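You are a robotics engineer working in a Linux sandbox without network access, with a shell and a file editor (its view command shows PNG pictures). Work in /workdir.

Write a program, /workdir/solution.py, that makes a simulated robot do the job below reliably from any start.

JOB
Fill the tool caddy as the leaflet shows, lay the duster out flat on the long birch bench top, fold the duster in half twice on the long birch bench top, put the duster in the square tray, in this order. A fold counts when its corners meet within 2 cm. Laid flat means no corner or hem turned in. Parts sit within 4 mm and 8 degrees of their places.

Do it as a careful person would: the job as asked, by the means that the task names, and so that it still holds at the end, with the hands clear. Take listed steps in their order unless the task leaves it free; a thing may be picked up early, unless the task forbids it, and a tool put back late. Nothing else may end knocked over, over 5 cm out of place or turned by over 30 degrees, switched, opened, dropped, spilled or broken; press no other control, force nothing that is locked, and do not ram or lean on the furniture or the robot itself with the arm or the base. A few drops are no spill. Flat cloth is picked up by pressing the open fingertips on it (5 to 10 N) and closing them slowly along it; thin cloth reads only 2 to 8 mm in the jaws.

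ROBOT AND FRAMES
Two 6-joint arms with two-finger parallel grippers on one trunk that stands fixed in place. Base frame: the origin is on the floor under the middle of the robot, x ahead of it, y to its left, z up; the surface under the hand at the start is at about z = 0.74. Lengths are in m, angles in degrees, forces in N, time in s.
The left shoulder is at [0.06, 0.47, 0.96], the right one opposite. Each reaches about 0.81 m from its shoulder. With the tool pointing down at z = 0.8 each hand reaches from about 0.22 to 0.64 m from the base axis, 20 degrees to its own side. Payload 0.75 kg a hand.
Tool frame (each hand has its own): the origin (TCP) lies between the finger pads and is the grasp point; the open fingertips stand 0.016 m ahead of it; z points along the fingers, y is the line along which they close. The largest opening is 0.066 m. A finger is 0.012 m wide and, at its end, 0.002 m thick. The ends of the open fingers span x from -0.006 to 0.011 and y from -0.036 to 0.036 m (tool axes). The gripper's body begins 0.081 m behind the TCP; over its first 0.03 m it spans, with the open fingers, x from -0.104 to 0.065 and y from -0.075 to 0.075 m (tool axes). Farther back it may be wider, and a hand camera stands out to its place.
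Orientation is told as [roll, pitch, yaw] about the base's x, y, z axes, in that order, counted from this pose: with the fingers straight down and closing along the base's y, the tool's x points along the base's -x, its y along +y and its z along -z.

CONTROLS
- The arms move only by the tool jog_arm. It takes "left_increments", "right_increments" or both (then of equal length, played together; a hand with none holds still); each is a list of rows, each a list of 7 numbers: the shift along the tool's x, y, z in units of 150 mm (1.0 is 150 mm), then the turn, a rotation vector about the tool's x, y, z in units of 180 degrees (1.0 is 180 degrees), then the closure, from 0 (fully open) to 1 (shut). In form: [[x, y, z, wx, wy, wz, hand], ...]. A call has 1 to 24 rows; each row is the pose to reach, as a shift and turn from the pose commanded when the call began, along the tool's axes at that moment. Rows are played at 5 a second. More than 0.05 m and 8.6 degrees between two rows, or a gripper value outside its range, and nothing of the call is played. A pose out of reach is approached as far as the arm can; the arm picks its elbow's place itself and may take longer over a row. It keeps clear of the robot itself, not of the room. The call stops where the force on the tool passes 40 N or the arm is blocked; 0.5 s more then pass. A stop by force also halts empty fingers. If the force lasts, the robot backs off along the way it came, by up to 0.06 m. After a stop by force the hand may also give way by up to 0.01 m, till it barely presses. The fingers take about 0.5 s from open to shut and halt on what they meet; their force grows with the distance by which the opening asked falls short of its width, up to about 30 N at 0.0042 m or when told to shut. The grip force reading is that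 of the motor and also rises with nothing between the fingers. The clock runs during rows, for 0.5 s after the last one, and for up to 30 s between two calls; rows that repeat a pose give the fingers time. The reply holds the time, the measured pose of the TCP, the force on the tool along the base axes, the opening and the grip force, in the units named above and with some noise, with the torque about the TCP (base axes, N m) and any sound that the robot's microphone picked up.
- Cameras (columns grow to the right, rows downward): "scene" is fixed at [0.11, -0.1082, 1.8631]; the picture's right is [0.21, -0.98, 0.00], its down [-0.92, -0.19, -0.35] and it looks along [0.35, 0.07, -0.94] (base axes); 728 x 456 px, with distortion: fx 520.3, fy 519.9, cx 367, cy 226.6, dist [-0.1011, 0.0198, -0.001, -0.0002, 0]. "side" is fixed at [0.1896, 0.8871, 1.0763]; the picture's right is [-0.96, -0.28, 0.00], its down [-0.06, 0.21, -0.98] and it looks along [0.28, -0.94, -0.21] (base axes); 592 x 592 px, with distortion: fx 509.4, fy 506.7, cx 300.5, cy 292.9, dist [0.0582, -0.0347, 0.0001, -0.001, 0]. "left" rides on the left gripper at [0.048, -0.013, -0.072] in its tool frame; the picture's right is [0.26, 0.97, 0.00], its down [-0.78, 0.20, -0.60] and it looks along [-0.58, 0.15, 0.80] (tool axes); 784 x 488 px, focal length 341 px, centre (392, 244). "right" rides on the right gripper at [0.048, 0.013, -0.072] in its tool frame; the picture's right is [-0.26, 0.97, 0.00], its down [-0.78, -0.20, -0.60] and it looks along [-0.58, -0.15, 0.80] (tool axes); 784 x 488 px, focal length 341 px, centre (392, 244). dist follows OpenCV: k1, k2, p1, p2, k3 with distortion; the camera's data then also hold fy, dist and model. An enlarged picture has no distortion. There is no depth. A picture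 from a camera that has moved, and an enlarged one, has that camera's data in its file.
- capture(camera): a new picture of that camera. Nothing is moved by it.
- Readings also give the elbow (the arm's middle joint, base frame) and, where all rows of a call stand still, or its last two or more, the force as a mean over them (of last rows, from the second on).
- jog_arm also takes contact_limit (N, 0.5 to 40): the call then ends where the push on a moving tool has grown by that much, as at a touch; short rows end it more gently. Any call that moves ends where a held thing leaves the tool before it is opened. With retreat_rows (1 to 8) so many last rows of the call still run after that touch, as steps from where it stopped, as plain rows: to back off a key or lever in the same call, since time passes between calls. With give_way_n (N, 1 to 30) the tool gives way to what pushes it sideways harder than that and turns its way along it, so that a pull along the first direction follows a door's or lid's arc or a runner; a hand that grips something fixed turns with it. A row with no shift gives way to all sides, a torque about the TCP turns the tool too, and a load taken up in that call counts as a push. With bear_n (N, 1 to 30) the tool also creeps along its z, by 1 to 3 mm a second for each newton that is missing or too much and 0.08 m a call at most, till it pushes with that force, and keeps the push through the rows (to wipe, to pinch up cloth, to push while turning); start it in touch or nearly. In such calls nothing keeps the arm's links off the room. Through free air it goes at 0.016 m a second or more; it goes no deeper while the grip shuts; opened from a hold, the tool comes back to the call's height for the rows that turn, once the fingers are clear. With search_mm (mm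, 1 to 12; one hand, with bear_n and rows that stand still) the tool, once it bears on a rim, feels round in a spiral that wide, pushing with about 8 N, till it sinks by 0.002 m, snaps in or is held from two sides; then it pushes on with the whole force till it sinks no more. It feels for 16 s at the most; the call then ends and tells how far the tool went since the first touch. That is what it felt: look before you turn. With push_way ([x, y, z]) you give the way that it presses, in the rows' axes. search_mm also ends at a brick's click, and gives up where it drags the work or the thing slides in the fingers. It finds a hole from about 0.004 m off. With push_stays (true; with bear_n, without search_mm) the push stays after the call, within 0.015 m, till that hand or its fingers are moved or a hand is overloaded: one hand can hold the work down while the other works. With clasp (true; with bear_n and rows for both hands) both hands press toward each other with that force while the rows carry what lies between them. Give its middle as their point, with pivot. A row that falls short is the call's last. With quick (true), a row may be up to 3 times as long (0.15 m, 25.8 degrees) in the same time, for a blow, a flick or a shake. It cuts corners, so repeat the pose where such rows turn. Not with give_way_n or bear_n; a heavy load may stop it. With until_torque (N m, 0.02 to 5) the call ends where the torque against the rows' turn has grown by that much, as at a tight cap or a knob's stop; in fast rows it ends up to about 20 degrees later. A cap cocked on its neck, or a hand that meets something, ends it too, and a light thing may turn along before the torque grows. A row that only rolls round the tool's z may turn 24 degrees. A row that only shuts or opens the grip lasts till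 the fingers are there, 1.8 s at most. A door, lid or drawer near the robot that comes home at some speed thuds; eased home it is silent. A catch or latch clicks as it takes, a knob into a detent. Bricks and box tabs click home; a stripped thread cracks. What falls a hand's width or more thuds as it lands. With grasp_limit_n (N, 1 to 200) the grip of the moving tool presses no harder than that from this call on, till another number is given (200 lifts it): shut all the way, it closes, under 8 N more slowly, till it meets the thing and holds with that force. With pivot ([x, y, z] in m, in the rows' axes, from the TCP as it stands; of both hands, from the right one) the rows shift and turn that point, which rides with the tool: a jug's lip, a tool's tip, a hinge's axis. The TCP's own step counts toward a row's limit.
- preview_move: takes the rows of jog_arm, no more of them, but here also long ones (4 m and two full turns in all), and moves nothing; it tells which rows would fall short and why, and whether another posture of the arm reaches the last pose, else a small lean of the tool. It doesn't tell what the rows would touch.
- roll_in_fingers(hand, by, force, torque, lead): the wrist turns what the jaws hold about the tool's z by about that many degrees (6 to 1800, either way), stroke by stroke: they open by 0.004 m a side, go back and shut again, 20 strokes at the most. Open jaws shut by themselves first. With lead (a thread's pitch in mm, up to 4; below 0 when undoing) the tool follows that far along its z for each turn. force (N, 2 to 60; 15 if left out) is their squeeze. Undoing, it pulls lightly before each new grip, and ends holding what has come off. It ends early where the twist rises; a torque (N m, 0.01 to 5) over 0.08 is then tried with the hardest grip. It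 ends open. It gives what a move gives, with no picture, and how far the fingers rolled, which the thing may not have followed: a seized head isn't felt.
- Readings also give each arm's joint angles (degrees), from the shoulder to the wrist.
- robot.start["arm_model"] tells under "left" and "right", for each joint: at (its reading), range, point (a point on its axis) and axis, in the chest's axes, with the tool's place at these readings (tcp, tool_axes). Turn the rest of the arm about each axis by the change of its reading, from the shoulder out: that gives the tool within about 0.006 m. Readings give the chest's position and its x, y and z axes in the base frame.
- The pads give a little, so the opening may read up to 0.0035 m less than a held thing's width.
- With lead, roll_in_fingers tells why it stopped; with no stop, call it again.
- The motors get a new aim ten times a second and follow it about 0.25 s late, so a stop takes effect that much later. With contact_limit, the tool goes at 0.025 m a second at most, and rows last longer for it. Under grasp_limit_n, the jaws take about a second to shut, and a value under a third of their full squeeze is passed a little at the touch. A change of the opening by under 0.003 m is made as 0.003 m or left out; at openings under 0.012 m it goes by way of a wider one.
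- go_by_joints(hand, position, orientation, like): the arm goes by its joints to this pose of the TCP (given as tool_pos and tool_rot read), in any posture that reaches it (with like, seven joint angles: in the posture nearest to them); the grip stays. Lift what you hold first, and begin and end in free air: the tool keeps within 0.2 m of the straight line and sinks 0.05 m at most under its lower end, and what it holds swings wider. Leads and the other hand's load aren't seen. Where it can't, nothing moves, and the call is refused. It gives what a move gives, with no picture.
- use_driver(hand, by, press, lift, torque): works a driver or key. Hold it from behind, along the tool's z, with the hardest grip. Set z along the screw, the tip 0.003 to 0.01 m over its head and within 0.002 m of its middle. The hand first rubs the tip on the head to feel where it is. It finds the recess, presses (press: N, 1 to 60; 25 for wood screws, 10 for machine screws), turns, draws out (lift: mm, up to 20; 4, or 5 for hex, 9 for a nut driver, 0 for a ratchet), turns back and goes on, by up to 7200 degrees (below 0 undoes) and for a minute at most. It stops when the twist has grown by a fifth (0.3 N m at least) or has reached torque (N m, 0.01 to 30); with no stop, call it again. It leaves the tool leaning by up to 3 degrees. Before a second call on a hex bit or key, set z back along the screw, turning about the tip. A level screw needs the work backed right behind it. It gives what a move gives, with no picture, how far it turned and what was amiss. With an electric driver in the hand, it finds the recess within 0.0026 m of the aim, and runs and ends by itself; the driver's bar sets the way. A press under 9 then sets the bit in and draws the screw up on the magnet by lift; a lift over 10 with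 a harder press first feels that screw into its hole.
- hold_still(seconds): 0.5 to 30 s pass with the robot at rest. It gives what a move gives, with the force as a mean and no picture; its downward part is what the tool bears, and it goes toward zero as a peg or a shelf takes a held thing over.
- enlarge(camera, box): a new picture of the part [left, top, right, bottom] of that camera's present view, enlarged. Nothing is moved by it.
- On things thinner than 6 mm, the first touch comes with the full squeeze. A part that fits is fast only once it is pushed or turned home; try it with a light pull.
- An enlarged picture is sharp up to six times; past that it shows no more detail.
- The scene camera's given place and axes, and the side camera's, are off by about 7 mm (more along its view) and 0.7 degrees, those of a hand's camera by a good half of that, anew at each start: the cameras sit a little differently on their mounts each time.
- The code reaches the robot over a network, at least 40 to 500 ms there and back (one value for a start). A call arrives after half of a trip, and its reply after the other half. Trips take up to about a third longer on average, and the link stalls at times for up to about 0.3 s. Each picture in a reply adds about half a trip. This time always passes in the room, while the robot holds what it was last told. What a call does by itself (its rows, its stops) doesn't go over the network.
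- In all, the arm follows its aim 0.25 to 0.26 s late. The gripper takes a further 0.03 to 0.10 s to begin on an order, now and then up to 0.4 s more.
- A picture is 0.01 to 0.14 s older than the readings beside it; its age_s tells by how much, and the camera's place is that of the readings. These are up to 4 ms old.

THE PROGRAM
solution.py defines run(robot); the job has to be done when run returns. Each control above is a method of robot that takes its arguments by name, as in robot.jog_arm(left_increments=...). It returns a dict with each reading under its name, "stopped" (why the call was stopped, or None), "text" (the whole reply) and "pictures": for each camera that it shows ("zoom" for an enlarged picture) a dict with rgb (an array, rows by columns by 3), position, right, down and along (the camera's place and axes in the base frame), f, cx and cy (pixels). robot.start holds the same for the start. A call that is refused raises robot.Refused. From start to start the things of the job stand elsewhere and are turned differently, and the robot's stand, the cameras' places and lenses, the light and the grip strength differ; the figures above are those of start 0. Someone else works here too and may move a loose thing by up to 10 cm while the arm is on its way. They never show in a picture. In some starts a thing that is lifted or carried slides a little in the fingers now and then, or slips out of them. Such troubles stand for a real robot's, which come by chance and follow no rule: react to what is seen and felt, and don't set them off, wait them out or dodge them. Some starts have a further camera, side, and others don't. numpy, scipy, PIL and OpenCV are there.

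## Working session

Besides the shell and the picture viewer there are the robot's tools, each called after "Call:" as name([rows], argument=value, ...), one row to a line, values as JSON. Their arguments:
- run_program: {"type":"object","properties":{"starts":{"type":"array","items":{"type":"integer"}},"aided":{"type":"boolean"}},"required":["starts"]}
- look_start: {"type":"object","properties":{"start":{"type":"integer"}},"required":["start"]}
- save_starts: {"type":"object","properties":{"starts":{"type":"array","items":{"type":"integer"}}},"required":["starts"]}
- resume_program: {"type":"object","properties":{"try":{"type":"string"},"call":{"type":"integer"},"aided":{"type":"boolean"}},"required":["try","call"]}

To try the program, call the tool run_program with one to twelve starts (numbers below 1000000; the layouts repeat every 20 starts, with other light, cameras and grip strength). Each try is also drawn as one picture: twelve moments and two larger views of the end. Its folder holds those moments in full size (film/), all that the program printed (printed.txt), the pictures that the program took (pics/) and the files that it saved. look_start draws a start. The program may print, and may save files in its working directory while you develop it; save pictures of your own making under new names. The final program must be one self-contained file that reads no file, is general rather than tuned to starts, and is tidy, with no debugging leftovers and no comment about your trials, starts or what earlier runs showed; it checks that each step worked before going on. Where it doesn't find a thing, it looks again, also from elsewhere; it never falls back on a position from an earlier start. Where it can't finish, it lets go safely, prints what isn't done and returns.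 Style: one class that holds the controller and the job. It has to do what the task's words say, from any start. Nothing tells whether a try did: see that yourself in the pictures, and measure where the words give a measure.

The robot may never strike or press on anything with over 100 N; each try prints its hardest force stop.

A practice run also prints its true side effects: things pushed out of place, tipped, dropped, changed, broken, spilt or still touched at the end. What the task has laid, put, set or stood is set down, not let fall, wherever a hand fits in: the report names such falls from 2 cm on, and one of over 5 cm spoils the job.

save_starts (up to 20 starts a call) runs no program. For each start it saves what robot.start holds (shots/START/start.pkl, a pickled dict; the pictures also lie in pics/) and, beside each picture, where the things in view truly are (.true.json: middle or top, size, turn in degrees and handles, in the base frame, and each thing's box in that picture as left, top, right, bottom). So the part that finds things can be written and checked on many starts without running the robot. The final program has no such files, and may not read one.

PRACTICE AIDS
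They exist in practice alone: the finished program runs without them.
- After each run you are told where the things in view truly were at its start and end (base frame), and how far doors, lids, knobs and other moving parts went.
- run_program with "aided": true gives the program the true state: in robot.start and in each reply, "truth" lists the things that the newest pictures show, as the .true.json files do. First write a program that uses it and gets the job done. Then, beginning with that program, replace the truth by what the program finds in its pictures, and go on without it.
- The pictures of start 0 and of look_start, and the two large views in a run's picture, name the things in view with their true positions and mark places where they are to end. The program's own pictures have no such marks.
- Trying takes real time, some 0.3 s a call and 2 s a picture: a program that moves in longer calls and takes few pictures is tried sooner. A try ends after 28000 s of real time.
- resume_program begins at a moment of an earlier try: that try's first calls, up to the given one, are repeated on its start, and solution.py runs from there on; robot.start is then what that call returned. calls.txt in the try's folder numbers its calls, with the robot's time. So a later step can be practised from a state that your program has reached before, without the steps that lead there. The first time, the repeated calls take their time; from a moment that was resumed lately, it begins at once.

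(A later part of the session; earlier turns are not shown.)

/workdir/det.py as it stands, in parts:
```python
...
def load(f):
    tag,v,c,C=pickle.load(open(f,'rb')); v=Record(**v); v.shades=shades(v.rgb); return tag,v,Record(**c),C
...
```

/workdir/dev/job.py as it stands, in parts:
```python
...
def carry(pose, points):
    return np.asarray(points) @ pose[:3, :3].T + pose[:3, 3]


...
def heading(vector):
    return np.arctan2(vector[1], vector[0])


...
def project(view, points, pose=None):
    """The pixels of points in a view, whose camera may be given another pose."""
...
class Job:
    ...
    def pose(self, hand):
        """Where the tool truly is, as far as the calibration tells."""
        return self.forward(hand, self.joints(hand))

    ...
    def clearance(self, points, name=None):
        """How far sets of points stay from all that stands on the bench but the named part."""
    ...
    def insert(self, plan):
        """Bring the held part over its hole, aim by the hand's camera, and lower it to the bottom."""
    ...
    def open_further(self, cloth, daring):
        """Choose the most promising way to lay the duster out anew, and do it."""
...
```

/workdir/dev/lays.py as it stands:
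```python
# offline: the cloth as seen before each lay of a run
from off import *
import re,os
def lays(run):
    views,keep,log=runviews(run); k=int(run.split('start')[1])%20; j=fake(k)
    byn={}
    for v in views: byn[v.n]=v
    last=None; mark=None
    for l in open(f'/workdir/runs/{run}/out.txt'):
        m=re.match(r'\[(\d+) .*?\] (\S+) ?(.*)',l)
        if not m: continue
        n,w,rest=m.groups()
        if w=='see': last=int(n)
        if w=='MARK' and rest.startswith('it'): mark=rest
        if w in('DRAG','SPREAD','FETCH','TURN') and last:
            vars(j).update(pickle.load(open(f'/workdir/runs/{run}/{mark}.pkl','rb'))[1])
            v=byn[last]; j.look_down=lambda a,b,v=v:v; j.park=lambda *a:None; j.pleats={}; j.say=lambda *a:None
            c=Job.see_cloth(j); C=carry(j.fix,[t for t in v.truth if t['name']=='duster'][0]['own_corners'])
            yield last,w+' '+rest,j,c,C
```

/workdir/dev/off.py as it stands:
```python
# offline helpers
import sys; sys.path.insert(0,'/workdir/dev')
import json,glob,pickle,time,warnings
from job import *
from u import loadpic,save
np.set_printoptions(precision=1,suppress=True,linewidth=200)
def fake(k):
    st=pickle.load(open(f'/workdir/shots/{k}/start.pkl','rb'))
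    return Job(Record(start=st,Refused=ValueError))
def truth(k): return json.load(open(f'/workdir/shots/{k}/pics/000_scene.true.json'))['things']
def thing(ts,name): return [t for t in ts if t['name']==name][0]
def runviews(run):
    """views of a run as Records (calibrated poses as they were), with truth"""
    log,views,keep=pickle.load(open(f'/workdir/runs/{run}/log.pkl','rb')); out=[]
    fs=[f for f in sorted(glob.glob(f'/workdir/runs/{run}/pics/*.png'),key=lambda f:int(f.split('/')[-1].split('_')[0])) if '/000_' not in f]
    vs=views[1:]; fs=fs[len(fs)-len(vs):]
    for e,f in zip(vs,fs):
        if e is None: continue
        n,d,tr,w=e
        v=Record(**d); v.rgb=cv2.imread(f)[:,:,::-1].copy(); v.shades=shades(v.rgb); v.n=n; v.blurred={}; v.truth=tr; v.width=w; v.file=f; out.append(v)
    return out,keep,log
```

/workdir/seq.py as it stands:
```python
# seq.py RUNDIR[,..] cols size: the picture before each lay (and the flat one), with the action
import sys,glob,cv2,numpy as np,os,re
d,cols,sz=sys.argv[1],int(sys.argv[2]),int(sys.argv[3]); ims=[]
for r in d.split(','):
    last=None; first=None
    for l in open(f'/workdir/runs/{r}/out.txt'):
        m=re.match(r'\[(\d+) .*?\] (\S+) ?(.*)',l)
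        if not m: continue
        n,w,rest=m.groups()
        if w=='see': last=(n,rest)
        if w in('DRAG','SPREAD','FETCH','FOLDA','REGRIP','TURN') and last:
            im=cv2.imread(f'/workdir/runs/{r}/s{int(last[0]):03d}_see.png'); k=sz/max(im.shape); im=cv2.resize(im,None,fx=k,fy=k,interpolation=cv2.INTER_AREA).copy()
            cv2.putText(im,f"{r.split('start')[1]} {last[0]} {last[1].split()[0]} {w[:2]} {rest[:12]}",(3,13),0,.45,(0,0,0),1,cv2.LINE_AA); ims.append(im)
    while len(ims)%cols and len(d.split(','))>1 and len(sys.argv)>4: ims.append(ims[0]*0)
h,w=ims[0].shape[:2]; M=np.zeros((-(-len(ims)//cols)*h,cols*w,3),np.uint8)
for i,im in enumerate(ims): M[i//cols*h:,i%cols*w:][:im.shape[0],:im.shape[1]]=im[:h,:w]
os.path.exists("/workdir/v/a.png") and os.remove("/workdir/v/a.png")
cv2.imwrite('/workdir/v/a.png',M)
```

```bash
cd /workdir; cut -c1-200 runs/071_start138/out.txt | tail -22; sed -n 75,191p parts/40_caddy.py
```

```text
[140 213s 271r] survey red:IN blu:IN bla:13 yel:0 dro:1 pun:0 [0.535, 0.08, 0.766] -90.0
[140 213s 271r] plan black tube True ('left', np.float64(0.3))
[144 221s 280r] hover black tube 0.5 [ -8.  -12.1  -0.4   0.    0.    0. ]
[148 228s 291r] caddy 0.2 [16 11 16 36 36]
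[149 228s 294r] survey red:IN blu:IN bla:13 yel:0 dro:1 pun:0 [0.535, 0.08, 0.766] -90.0
[149 228s 294r] plan black tube True ('left', np.float64(0.3))
[153 237s 306r] hover black tube 0.49 [ -7.9 -12.1  -0.3   0.    0.    0. ]
[157 244s 315r] caddy 0.1 [17 11 13 36 36]
[158 244s 318r] survey red:IN blu:IN bla:13 yel:0 dro:1 pun:0 [0.535, 0.08, 0.766] -90.0
[158 244s 318r] plan black tube True ('left', np.float64(0.3))
[163 253s 329r] hover black tube 0.5 [ -8.2 -11.9  -0.2   0.    0.    0. ]
[167 261s 336r] caddy 0.1 [16 11 14 36 36]
[168 261s 339r] survey red:IN blu:IN bla:13 yel:0 dro:1 pun:0 [0.535, 0.08, 0.766] -90.0
[168 261s 339r] plan black tube True ('left', np.float64(0.3))
[170 268s 346r] hover black tube 0.51 [ -8.  -12.1  -0.1   0.    0.    0. ]
[174 275s 352r] caddy 0.2 [16 11 16 36 36]
[175 275s 355r] survey red:IN blu:IN bla:13 yel:0 dro:1 pun:0 [0.535, 0.08, 0.766] -90.0
[175 275s 355r] plan black tube True ('left', np.float64(0.3))
[179 283s 364r] hover black tube 0.5 [ -8.1 -12.   -0.2   0.    0.    0. ]
[183 290s 379r] caddy 0.1 [15 11 13 36 36]
[184 290s 382r] survey red:IN blu:IN bla:13 yel:0 dro:1 pun:0 [0.535, 0.08, 0.766] -90.0
[184 290s 382r] fill_caddy:1085 < main:53 < go:41 RuntimeError('the black tube did not go in')
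        """Places on the board where a part can be stood clear of the others."""
        spots = carry(self.board, ground((-0.125, -0.1), (0.02, 0.101), 0, 0.04).reshape(-1, 3))
        room = self.clearance((spots + 0.016 * UP)[:, None], name)
        return [frame(spot) for spot in spots[room > 0.0175]]

    def holds(self, plan):
        return abs(self.opening(plan.hand) + 0.001 - plan.width) < 0.004

    def pick(self, plan):
        """Look at the part from just above, and take it if it is still as planned."""
        hand, name, part = plan.hand, plan.name, self.parts[plan.name]
        self.closure[hand] = 1 - (plan.width + 0.016) / FULL_OPENING
        over = shifted(plan.start, UP * (0.035 + (self.shapes[name].height - GRIP_HEIGHT) * part[2, 2]))
        if self.travel({hand: self.eased(hand, over)}, 0.9):
            return False
        seen = self.refine_resting(self.look(hand), name, part, 0.004, 14)
        self.say('hover', name, round(seen.score, 2), difference(part, seen.pose) * 1000)
        if part[2, 2] < 0.7 and seen.score < 0.45:
            seen.pose = part  # The duster may hide a lying part from the hand's camera.
        elif seen.score < 0.28 or length(seen.pose[:3, 3] - part[:3, 3]) > 0.012:
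            return False
        start = seen.pose @ np.linalg.inv(part) @ plan.start
        self.move({hand: [shifted(start, UP * (self.pose(hand)[2, 3] - start[2, 3] - 0.01)),
                          shifted(start, 0.02 * UP)]}, stride=0.012)
        if self.lower(hand, np.zeros(3), start[:3, 3], 0.0012, 0.004) > 0.008:
            return False
        plan.held = np.linalg.inv(self.pose(hand)) @ seen.pose
        plan.held[1, 3] -= carry(plan.held, GRIP_HEIGHT * UP)[1]
        self.set_opening([hand], 0, 3, grasp_limit_n=22)
        return self.holds(plan)

    def see_held(self, plan):
        """Measure how the part sits in the fingers; gives the picture, or None if it is not seen there."""
        view, tool = self.look(plan.hand), self.pose(plan.hand)
        doubt = np.array([0.002, 0.0008, 0.002, 0.015, 0.05, 0.015])
        seen = self.refine(view, plan.name, tool @ plan.held, tool, doubt, 24)
        held = np.linalg.inv(tool) @ seen.pose
        self.say('held', plan.name, round(seen.score, 2), difference(plan.held, held) * 1000)
        if seen.score < 0.2:
            return None
        plan.held = held
        return view

    def tool_for(self, plan, height):
        """The tool pose that holds the part upright, so high over its goal."""
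        return shifted(plan.goal, height * UP) @ np.linalg.inv(plan.held)

    def insert(self, plan):
        """Bring the held part over its hole, aim by the hand's camera, and lower it to the bottom."""
        hand, name = plan.hand, plan.name
        self.move({hand: self.route(hand, self.tool_for(plan, HOLE_DEPTH + 0.025), 0.9)}, stride=0.025)
        for _ in range(6):
            self.move({hand: self.tool_for(plan, HOLE_DEPTH + 0.012)}, stride=0.008)
            view = self.holds(plan) and self.see_held(plan)
            if not view:
                return False
            rings = self.fit_rings(view, doubt=(0.002, 0.004))
            seat = self.seat(name)[:3, 3]
            if rings:
                seat = carry(view.pose @ np.linalg.inv(self.caddy @ rings.pose), seat)
            self.say('rings', rings and rings.rings, (seat - self.seat(name)[:3, 3]) * 1000)
            plan.goal = frame(seat, plan.goal[:3, :3])
            miss = difference(plan.goal, self.pose(hand) @ plan.held)
            self.check('over', plan)
            if length(miss[:2]) > 0.006 or length(miss[3:]) > 2.5 * DEGREE:
                continue
            left = self.lower(hand, plan.held[:3, 3], seat, 0.0006, HOLE_DEPTH)
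            self.check(f'lowered {left * 1000:.1f}', plan)
            if left < 0.008:
                return True
            self.move({hand: shifted(self.pose(hand), UP * (HOLE_DEPTH + 0.008 - left))}, stride=0.008)
        return False

    def release(self, plan):
        self.set_opening([plan.hand], plan.width + 0.012, 3)
        self.move({plan.hand: self.eased(plan.hand, shifted(self.pose(plan.hand), 0.065 * UP))}, stride=0.015)

    def stand(self, plan):
        """Stand the held part upright at the plan's goal."""
        hand = plan.hand
        self.move({hand: self.route(hand, self.tool_for(plan, 0.025), 0.9)}, stride=0.025)
        if self.holds(plan):
            self.check('stand', plan)
            self.lower(hand, plan.held[:3, 3], plan.goal[:3, 3] - 0.003 * UP, 0.003)
            self.check('stood', plan)

    def fit_part(self, name):
        """One attempt to put a part in its hole, or else to stand it where it can be taken better."""
        plan = None
        if self.parts[name][2, 2] > 0.7:
            plan = self.plan_transfer(name, [self.seat(name)], range(0, 33, 4))
        direct = plan is not None
        plan = plan or self.plan_transfer(name, self.free_spots(name), [-65, -55, -45, 0, 20, 45, 55, 65])
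        self.say('plan', name, direct, plan and (plan.hand, round(plan.cost, 1)))
        if plan is None:
            return
        if self.pick(plan):
            if not direct:
                self.stand(plan)
            elif not self.insert(plan) and self.holds(plan):
                plan.goal = self.parts[name]
                self.stand(plan)
            self.parts[name] = plan.goal
        self.release(plan)

    def fill_caddy(self):
        attempts = dict.fromkeys(PARTS, 0)
        while True:
            self.survey()
            name = next((name for name in PARTS if not self.seated(name)), None)
            if name is None:
                return
            attempts[name] += 1
            if attempts[name] > 8:
                raise RuntimeError(f"the {name} " + ("did not go in" if name in self.parts else "was not found"))
            if name in self.parts:
                self.fit_part(name)
```

```bash
cd /workdir; python - <<'E'
import pickle,sys
sys.path.insert(0,'dev')
import numpy as np
for k in (128,131,123):
    log,views,keep=pickle.load(open(f'runs/071_start{k}/log.pkl','rb')); last=None
    for i,(c,kw,r) in enumerate(log):
        for t in r.get('truth') or []:
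            if t['name']=='square tray' and 'centre' in t:
                p=np.array(t['centre'])
                if last is None or np.abs(p-last).max()>.002: print(k,i+1,c,p,t['yaw'],r.get('clock'))
                last=p
E
grep -n -E "^\[(5[0-9][0-9]) " runs/071_start128/out.txt | cut -c1-150 | head -40
```

```text
128 75 jog_arm [ 0.413 -0.492  0.752] -94.0 144.0
128 332 jog_arm [ 0.412 -0.499  0.752] -94.0 586.0
128 335 jog_arm [ 0.495 -0.477  0.798] -129.0 595.5
128 336 jog_arm [ 0.549 -0.394  0.763] -136.0 601.1
128 337 jog_arm [ 0.548 -0.392  0.752] -136.0 605.3
128 415 jog_arm [ 0.554 -0.396  0.752] -138.0 836.5
128 416 jog_arm [ 0.554 -0.398  0.752] -138.0 838.7
128 420 jog_arm [ 0.552 -0.39   0.752] -136.0 856.0
128 453 jog_arm [ 0.56  -0.396  0.752] -139.0 957.0
128 538 jog_arm [ 0.562 -0.392  0.752] -139.0 1220.7
131 247 jog_arm [ 0.42  -0.495  0.752] -81.0 358.8
131 516 jog_arm [ 0.431 -0.493  0.752] -81.0 1020.3
131 523 jog_arm [ 0.433 -0.492  0.752] -81.0 1031.4
131 524 jog_arm [ 0.439 -0.492  0.752] -81.0 1032.6
123 240 jog_arm [ 0.427 -0.499  0.752] -82.0 403.1
123 493 jog_arm [ 0.427 -0.505  0.752] -81.0 1128.7
146:[506 1111s 2481r] held 0.72 open 0.85 top 0.771 [[14, 2, 3], [276, 21, 9], [239, 298, 5], [42, 271, 3]] quad [[101, -2], [0, 277], [243, 309], [28
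147:[506 1111s 2481r] hems [31.9 69.8] -6 0.266
148:[509 1122s 2523r] held 0.68 open 0.79 top 0.77 [[-2, 5, 10], [226, -10, 10], [259, 265, 5], [60, 263, 2]] quad [[63, 1], [20, 282], [273, 274], [2
149:[509 1122s 2523r] hems [55.6 59.8] 4 0.266
150:[516 1136s 2554r] see 0.8 open 0.81 top 0.769 [[-11, 1, 11], [227, -10, 10], [257, 266, 5], [61, 262, 2]] quad [[-26, -1], [20, 285], [274, 272], 
151:[516 1136s 2554r] MARK it516
152:[516 1136s 2554r] SLIDE 26
153:[521 1154s 2574r] see 0.81 open 0.83 top 0.775 [[15, 4, 9], [266, -10, 11], [295, 250, 5], [101, 268, 2]] quad [[1, 1], [58, 289], [305, 254], [27
154:[524 1167s 2590r] SMOOTH 1 2
155:[526 1172s 2594r] see 0.81 open 0.84 top 0.775 [[14, 5, 10], [266, -10, 11], [295, 250, 5], [103, 268, 2]] quad [[-1, 1], [60, 290], [305, 254], [
156:[529 1185s 2609r] SMOOTH 0 3
157:[531 1189s 2613r] see 0.84 open 0.86 top 0.775 [[3, 4, 12], [266, -10, 11], [295, 250, 5], [101, 258, 1]] quad [[-8, 0], [55, 289], [303, 255], [2
158:[534 1203s 2630r] SMOOTH 2 1
159:[536 1209s 2634r] see 0.84 open 0.86 top 0.771 [[1, 8, 12], [271, -8, 10], [307, 252, 5], [115, 259, 1]] quad [[-11, 6], [73, 295], [317, 253], [2
160:[539 1223s 2649r] SMOOTH 2 3
161:[541 1229s 2653r] see 0.82 open 0.83 top 0.773 [[3, 14, 12], [271, -8, 10], [312, 245, 5], [123, 260, 1]] quad [[-9, 12], [81, 297], [321, 246], [
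162:[544 1242s 2665r] SMOOTH 0 0
163:[546 1246s 2668r] see 0.82 open 0.83 top 0.773 [[4, 14, 12], [271, -8, 10], [312, 245, 5], [123, 260, 1]] quad [[-6, 12], [79, 296], [320, 247], [
164:[549 1261s 2684r] SMOOTH 3 0
165:[551 1266s 2689r] see 0.83 open 0.85 top 0.773 [[3, 14, 12], [278, -8, 10], [312, 245, 5], [123, 260, 1]] quad [[-7, 12], [79, 295], [321, 247], [
166:[555 1282s 2706r] SMOOTH 1 1
167:[558 1290s 2711r] see 0.83 open 0.84 top 0.773 [[3, 14, 13], [278, -8, 10], [312, 245, 5], [126, 257, 2]] quad [[-7, 12], [82, 291], [320, 248], [
168:[562 1305s 2730r] SMOOTH 2 2
169:[565 1312s 2735r] see 0.83 open 0.84 top 0.773 [[3, 14, 13], [278, -8, 10], [314, 246, 5], [126, 257, 2]] quad [[-7, 12], [83, 293], [322, 247], [
170:[565 1312s 2735r] SPREAD 1.9 0.9 0.4
171:[572 1332s 2757r] pinch left corner 0 22 lean 7/0 w 1.8
172:[572 1332s 2757r] pinch right corner 3 26 lean 2/0 w 1.8
173:[579 1348s 2800r] held 0.7 open 0.84 top 0.768 [[17, 3, 24], [275, 57, 10], [229, 330, 5], [42, 274, 8]] quad [[48, 42], [-2, 282], [229, 337], [2
174:[579 1348s 2800r] hems [30.5 80.2] -11 0.266
```

```bash
cd /workdir; cat parts/30_parts.py | sed -n 55,106p; grep -n -E "^\[(32[0-9]|33[0-9]) " runs/071_start128/out.txt | cut -c1-150; python - <<'E'
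import pickle,sys
sys.path.insert(0,'dev')
from lays import *
for n,act,j,c,C in lays('071_start128'):
    if 320<n<330:
        got=[]; j.say=print; j.spread=lambda *p:got.extend(p); j.open_further(c,0); p=got[1]
        print(p.point*1000,np.degrees(p.yaw),carry(np.linalg.inv(j.tray),p.point)*1000,j.clearance(p.outside)*1000,j.tray[:3,3]*1000,np.degrees(heading(j.tray[:3,0])),carry(j.fix,[.413,-.492,.752])*1000, p.pose[:3,2])
log,views,keep=pickle.load(open(f'runs/071_start128/log.pkl','rb'))
for i in range(327,338): r=log[i][2]; print(i+1,log[i][0],r.get('right_tool_pos'),r.get('right_wrist_force'),r.get('right_gripper_width'),r.get('stopped'))
E
python seq.py 071_start128 6 300
```

```text
        spots = ground(low, high, 0, 0.003).reshape(-1, 3)
        spots[:, 2] = self.floor(spots) + (shape.radius if lying else mark)
        fits = likeness(sample(view.shades, project(view, spots)), MATERIALS["white" if dropper else material])
        spots = spots[np.argsort(-fits)[:np.clip((fits > 0.4).sum(), 5, 2500)]]
        poses = np.array([frame(spot - mark * axes[:, 2], axes) for axes in [
            turn(yaw * DEGREE * UP) @ turn([0, -np.pi / 2 * lying, 0])
            for yaw in (range(0, 360, 15) if lying else range(0, 90, 15) if dropper else [0])]
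            for spot in spots])
        blur = int(np.clip(0.0025 * view.focal[0] / length(view.pose[:3, 3] - spots[0]), 2, 10))
        scores = np.concatenate([self.match(view, name, poses[first:first + 1000], blur)
                                 for first in range(0, len(poses), 1000)])
        found = []
        for _ in range(3):
            pose = poses[scores.argmax()]
            found.append(self.refine_resting(view, name, pose, 0.002))
            scores[length(poses[:, :3, 3] - pose[:3, 3]) < 0.015] = 0
        return max(found, key=lambda seen: seen.score)

    def seat(self, name):
        return frame(self.hole(name) - HOLE_DEPTH * UP, self.caddy[:3, :3])

    def seated(self, name):
        return name in self.parts and length(self.parts[name][:3, 3] - self.seat(name)[:3, 3]) < 0.006

    def find_part(self, view, name, low, high):
        """The part's pose: where it was last seen if it is still there, else wherever it shows best."""
        found = []
        if name in self.parts:
            pose = self.seat(name) if self.seated(name) else self.parts[name]
            found.append(self.refine_resting(view, name, pose, 0.002))
            found[0].score += 0.12
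        if not found or found[0].score < 0.5:
            found += [self.locate(view, name, low, high, lying) for lying in (False, True)]
        best = max(found, key=lambda seen: seen.score)
        return best.pose if best.score > 0.27 else None

    def survey(self):
        """Find the parts and the duster in the scene camera's picture, looking farther for lost ones."""
        self.park(*HANDS)
        self.follow_caddy()
        lost = list(PARTS)
        for reach in ((0.19, 0.25), (0.25, 0.45), (0.3, 0.8)):
            low, high = self.board[:2, 3] - reach, self.board[:2, 3] + reach
            view = self.look_down(low, high)
            for name in list(lost):
                pose = self.find_part(view, name, low, high)
                if pose is not None:
                    self.parts[name] = pose
                    lost.remove(name)
            if not lost:
                break
        self.parts = {name: pose for name, pose in self.parts.items() if name not in lost}
80:[321 553s 973r] held 0.17 open 0.29 top 0.769 [[136, 319, 19], [79, 273, 12], [22, -10, 0], [69, 215, 10]] quad [[-35, 147], [-1, 298], [145, 319],
81:[321 553s 973r] hems [289.2 189.1] 22 0.266
82:[328 568s 1014r] see 0.3 open 0.33 top 0.768 [[136, 319, 19], [79, 273, 11], [29, -7, 2], [67, 210, 10]] quad [[-40, 13], [3, 333], [145, 320], [29
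83:[328 568s 1014r] MARK it328
84:[328 568s 1014r] DRAG 1.2 0.8
85:[333 587s 1050r] pinch right corner 0 22 lean 21/105 w 1.8
DRAG 1.2 0.8Traceback (most recent call last):
  File "<stdin>", line 6, in <module>
  File "/workdir/dev/job.py", line 1543, in open_further
    return self.drag_out(plan)
           ~~~~~~~~~~~~~^^^^^^
  File "/workdir/dev/job.py", line 1339, in drag_out
    if self.pinch(plan) and self.lead_cloth({"right": [self.fingertip("right") + 0.15 * UP]}):
       ~~~~~~~~~~^^^^^^
  File "/workdir/dev/job.py", line 1227, in pinch
    self.move({plan.hand: self.route(plan.hand, shifted(plan.pose, 0.05 * UP), 0.87) for plan in plans})
    ~~~~~~~~~^^^^^^^^^^^^^^^^^^^^^^^^^^^^^^^^^^^^^^^^^^^^^^^^^^^^^^^^^^^^^^^^^^^^^^^^^^^^^^^^^^^^^^^^^^^
  File "/workdir/dev/job.py", line 415, in move
    return self.play(courses, **options)
           ~~~~~~~~~^^^^^^^^^^^^^^^^^^^^
  File "/workdir/dev/job.py", line 337, in play
    stopped = self.call("jog_arm", **rows, **options)["stopped"]
              ~~~~~~~~~^^^^^^^^^^^^^^^^^^^^^^^^^^^^^^
  File "/workdir/dev/job.py", line 311, in call
    reply = getattr(self.robot, control)(**arguments)
            ~~~~~~~^^^^^^^^^^^^^^^^^^^^^
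AttributeError: 'types.SimpleNamespace' object has no attribute 'jog_arm'
```

View /workdir/v/a.png

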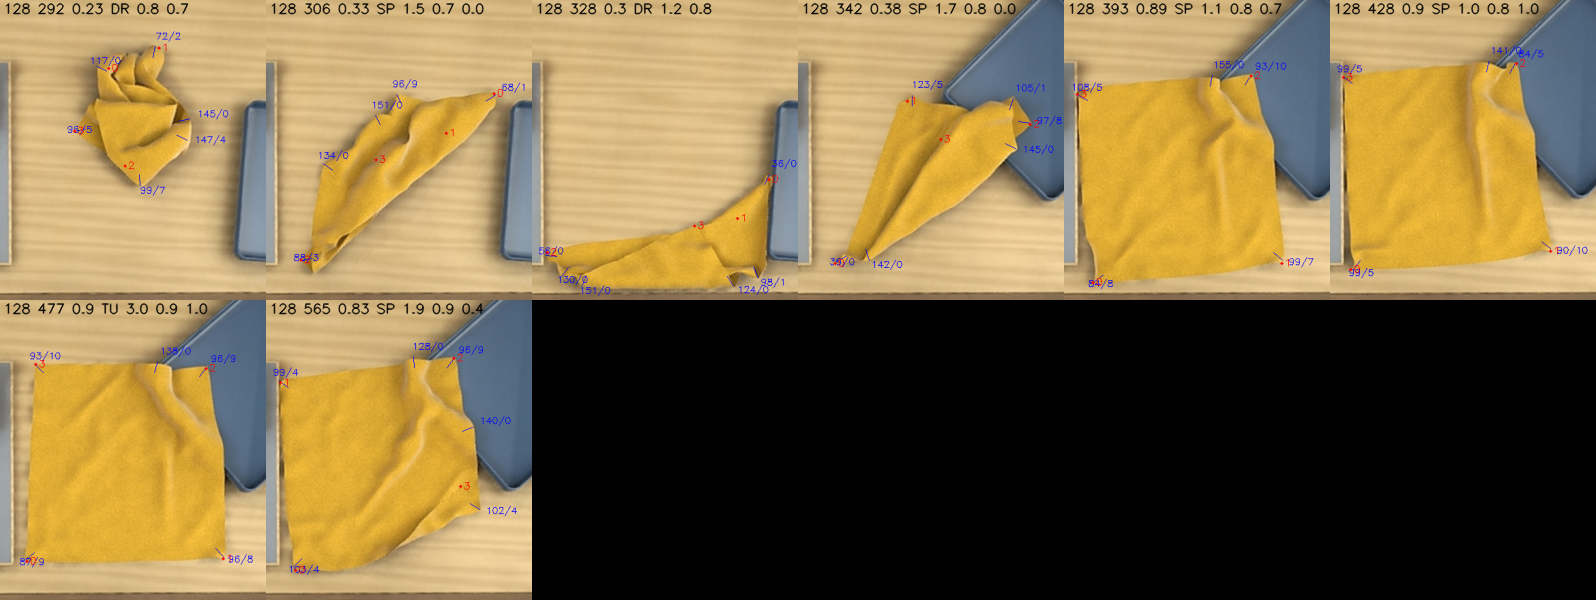

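```bash
cd /workdir; python - <<'E'
import pickle,sys
sys.path.insert(0,'dev')
from lays import *
for n,act,j,c,C in lays('071_start128'):
    if 320<n<330:
        got=[]; j.say=print; j.drag_out=lambda *p:got.extend(p); j.open_further(c,0); p=got[0]
        print(p.point*1000,np.degrees(p.yaw),carry(np.linalg.inv(j.tray),p.point)*1000,j.clearance(p.outside)*1000,j.tray[:3,3]*1000,np.degrees(heading(j.tray[:3,0])),carry(j.fix,[.413,-.492,.752])*1000, p.pose[:3,2]*100)
        q=carry(np.linalg.inv(j.tray),p.outside); print((q[np.argsort(-(q[:,1]<.13)*1.+q[:,2])][:8]*1000))
log,views,keep=pickle.load(open(f'runs/071_start128/log.pkl','rb'))
for i in range(327,338): r=log[i][2]; print(i+1,log[i][0],r.get('right_tool_pos'),r.get('right_wrist_force'),r.get('right_gripper_width'),r.get('stopped'),[(t['centre'],t['yaw'],t.get('tilt')) for t in r.get('truth') or [] if t['name']=='square tray' and 'centre' in t])
print([t for t in log[327][2]['truth'] if 'tray' in t['name']])
E
grep -n "def find_tray" -A32 parts/20_camera.py; sed -n 1,54p parts/30_parts.py
```

```text
DRAG 1.2 0.8
[ 419.1 -365.1  740. ] -96.6711100960061 [-10.  124.6 -20. ] 3.631903554981821 [ 422.5 -490.   760. ] -3.0000000000000004 [ 421.7 -489.6  752. ] [ -4.2 -35.6 -93.4]
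210:    def find_tray(self):
211-        low, high = (0.15, -0.85), (0.75, self.board[1, 3] - 0.15)
212-        self.park(*HANDS)
213-        for _ in range(3):
214-            tray = self.find_rectangle(self.look_down(low, high), low, high, TRAY, BENCH + 0.02,
215-                                       np.arange(-45, 45, 1.5) * DEGREE)
216-            if tray is not None:
217-                self.tray = tray
218-            if self.tray is not None:  # The duster may hide a tray that was seen before.
219-                return self.choose_ground()
220-        raise RuntimeError("the tray was not found")
221-
222-    def viewpoint(self, hand, target, axes, distance):
223-        """The tool pose with these axes from which its camera sees a target above the fingers."""
224-        sight = unit(np.array([-0.27, -0.12 * SIDE[hand], 0.95]))
225-        return frame(target - axes @ (distance * sight + HAND_CAMERA), axes)
226-
227-    def calibration_poses(self, hand, count):
228-        """Poses that see the caddy steeply from within reach and differ as much as they can."""
229-        middle = self.caddy[:3, 3]
230-        poses = [self.viewpoint(hand, middle, pointing(*DEGREE * np.array(angles)), distance)
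231-                 for *angles, distance in product(SIDE[hand] * np.arange(-40, 121, 20),
232-                                                  range(-9, 45, 6), (-18, 0, 18), (0.21, 0.25, 0.3))]
233-        poses = [pose for pose in poses if pose[2, 3] > 0.895 and self.slack(hand, pose) > 0.03
234-                 and carry(pose, (-0.12, 0, -0.11))[0] < middle[0] + 0.16]
235-        slants = np.arccos([unit(carry(pose, HAND_CAMERA) - middle)[2] for pose in poses])
236-        poses = [pose for pose, slant in zip(poses, slants)
237-                 if slant < max(40 * DEGREE, slants.min() + 14 * DEGREE)]
238-        joints = np.array([self.inverse(hand, pose) for pose in poses]) * [2, 2, 1, 2, 2, 0.7]
239-        chosen = [length(joints - joints.mean(0)).argmin()]
240-        while len(chosen) < min(count, len(poses)):
241-            chosen.append(length(joints[:, None] - joints[chosen]).min(1).argmax())
242-        chosen[1:7] = sorted(chosen[1:7], key=lambda index: joints[index, 5])

    # ---- Seeing the parts ----

    def match(self, view, name, poses, blur):
        """For each pose, how well the part's silhouette and colour changes lie on edges of a picture."""
        if blur not in view.blurred:
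            view.blurred[blur] = cv2.GaussianBlur(view.shades, (0, 0), 0.7 * blur)
        shape = self.shapes[name]
        eyes = np.einsum("ki,kij->kj", view.pose[:3, 3] - poses[:, :3, 3], poses[:, :3, :3])
        front = eyes @ shape.normals.T > (shape.middles * shape.normals).sum(1)
        which, border = np.nonzero(front[:, shape.own] & np.where(front[:, shape.beyond], shape.differ,
                                                                 shape.convex))
        points = shape.ends[border] @ poses[which, :3, :3].transpose(0, 2, 1) + poses[which, None, :3, 3]
        sunk = points[:, 0, 2] < self.floor(poses[:, :3, 3])[which] - 0.004
        ends = project(view, points)
        along = ends[:, 1] - ends[:, 0]
        inward = unit(along[:, ::-1] * [1, -1])
        inner, outer, deep, beyond = (
            sample(image, ends.mean(1) + way * inward) for image, way in (
                (view.blurred[blur], blur), (view.blurred[blur], -blur),
                (view.shades, blur + 2), (view.shades, -blur - 2)))
        contrast = np.nan_to_num(length((inner - outer) * [1, 1, 0.6]))
        materials = shape.materials[border]
        fits = (0.15 + 0.85 * likeness(deep, materials)) * (1 - 0.6 * likeness(beyond, materials))
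        aslant = np.minimum(length(unit(eyes)[:, :2]) / 0.45, 1) ** 2
        weights = length(along) * np.where(shape.differ[border], aslant[which] + 0.01, 1) * ~sunk
        return (np.bincount(which, weights * fits * contrast / (contrast + 0.15), len(poses))
                / (np.bincount(which, weights, len(poses)) + 1e-6))

    def refine(self, view, name, pose, pivot, doubt, rounds):
        """Improve a part's pose by a random search within six doubts, told in the frame `pivot`."""
        scale = view.focal[0] / length(view.pose[:3, 3] - pose[:3, 3])
        inside = np.linalg.inv(pivot) @ pose
        best, spread = np.zeros(6), np.eye(6)
        for left in range(rounds - 1, -1, -1):
            blur = int(np.clip(scale * max(doubt[:3]) * (left / rounds) ** 2, 1, 10))
            trials = self.chance.multivariate_normal(best, spread, 64)
            poses = pivot @ np.array([nudge(trial * doubt) for trial in trials]) @ inside
            scores = self.match(view, name, poses, blur) - 0.002 * length(trials) ** 2
            steps = trials[np.argsort(-scores)[:10]] - best
            best, spread = best + steps.mean(0), 0.3 * spread + 0.07 * steps.T @ steps
        pose = pivot @ nudge(best * doubt) @ inside
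        return Record(pose=pose, score=self.match(view, name, pose[None], 2)[0])

    def refine_resting(self, view, name, pose, shift, rounds=9):
        """Improve the pose of a part that can only slide and turn on what it rests on."""
        angle = 0.09 if name == "dropper" or pose[2, 2] < 0.7 else 0.0
        return self.refine(view, name, pose, frame(carry(pose, 0.03 * UP)),
                           np.array([shift, shift, 0.0003, 0, 0, angle]), rounds)

    def locate(self, view, name, low, high, lying):
        """The best place for a standing or a lying part between two corners of a picture."""
        shape, dropper = self.shapes[name], name == "dropper"
        mark, material = (0.04, "teal") if name == "punch" else (0.06, name.split()[0])Traceback (most recent call last):
  File "<stdin>", line 8, in <module>
TypeError: The numpy boolean negative, the `-` operator, is not supported, use the `~` operator or the logical_not function instead.
```

```bash
cd /workdir; python - <<'E'
import pickle,sys
sys.path.insert(0,'dev')
from lays import *
log,views,keep=pickle.load(open(f'runs/071_start128/log.pkl','rb'))
for i in range(327,338): r=log[i][2]; print(i+1,log[i][0],r.get('right_tool_pos'),r.get('right_tool_rot'),r.get('right_wrist_force'),r.get('right_gripper_width'),r.get('stopped'),[(t['centre'],t['yaw'],t.get('tilt')) for t in r.get('truth') or [] if t['name']=='square tray' and 'centre' in t])
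print([t for t in log[327][2]['truth'] if 'tray' in t['name']])
views,keep,log=runviews('071_start138'); v=[v for v in views if v.n==184][-1]; j=fake(18); vars(j).update(keep)
p=j.parts['black tube']; print(p[:3,3]*1000,carry(j.fix,[.334,-.035,.749])*1000,carry(np.linalg.inv(j.board),p[:3,3])*1000,j.board[:3,3]*1000)
c=project(v,p[:3,3]).astype(int); im=v.rgb[c[1]-120:c[1]+100,c[0]-120:c[0]+120].copy(); cv2.imwrite('v/a.png',cv2.resize(im,None,fx=2,fy=2)[:,:,::-1])
E
```

```text
328 enlarge None None None None None []
329 jog_arm [0.3196, -0.3218, 0.9182] [-3.1, -16.2, -38.9] [-5.6, -4.4, -0.6] 0.036 None [([0.413, -0.492, 0.752], -94.0, 0)]
330 jog_arm [0.4165, -0.3654, 0.8083] [-0.9, -24.1, -93.3] [2.0, 1.8, 2.4] 0.036 None [([0.413, -0.492, 0.752], -94.0, 0)]
331 jog_arm [0.4173, -0.365, 0.7689] [-0.8, -24.0, -93.3] [1.1, 0.5, 3.1] 0.036 None [([0.413, -0.492, 0.752], -94.0, 0)]
332 jog_arm [0.4179, -0.3652, 0.7635] [-0.3, -24.2, -93.2] [-3.1, -0.7, 20.4] 0.0018 None [([0.412, -0.499, 0.752], -94.0, 0)]
333 jog_arm [0.4181, -0.3651, 0.7635] [-0.9, -24.3, -93.6] [-7.8, -2.6, 20.4] 0.0018 None [([0.412, -0.499, 0.752], -94.0, 0)]
334 jog_arm [0.4161, -0.3691, 0.9216] [1.6, -1.0, -94.0] [-0.3, 0.2, -5.7] 0.0018 None [([0.412, -0.499, 0.752], -94.0, 0)]
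335 jog_arm [0.4999, -0.352, 1.1197] [-15.1, -6.1, 28.0] [-8.5, -3.0, -7.1] 0.0018 None [([0.495, -0.477, 0.798], -129.0, 24)]
336 jog_arm [0.591, -0.2986, 1.0508] [-11.9, -5.5, 72.1] [-14.1, -4.7, -6.4] 0.0018 None [([0.549, -0.394, 0.763], -136.0, 5)]
337 jog_arm [0.3181, -0.1064, 0.7685] [-2.1, 2.7, 72.9] [1.5, 0.1, 3.1] 0.0018 None [([0.548, -0.392, 0.752], -136.0, 0)]
338 jog_arm [0.3176, -0.1066, 0.768] [-2.0, 2.8, 72.9] [0.5, -2.6, 2.3] 0.024 None [([0.548, -0.392, 0.752], -136.0, 0)]
[{'name': 'square tray', 'top': [0.413, -0.492, 0.744], 'size': [0.216, 0.216], 'yaw': -94.0}]
[351.4 -29.7 749. ] [343.8 -40.7 749. ] [-108.5 -105.8    0. ] [460.6  75.3 749. ]
```

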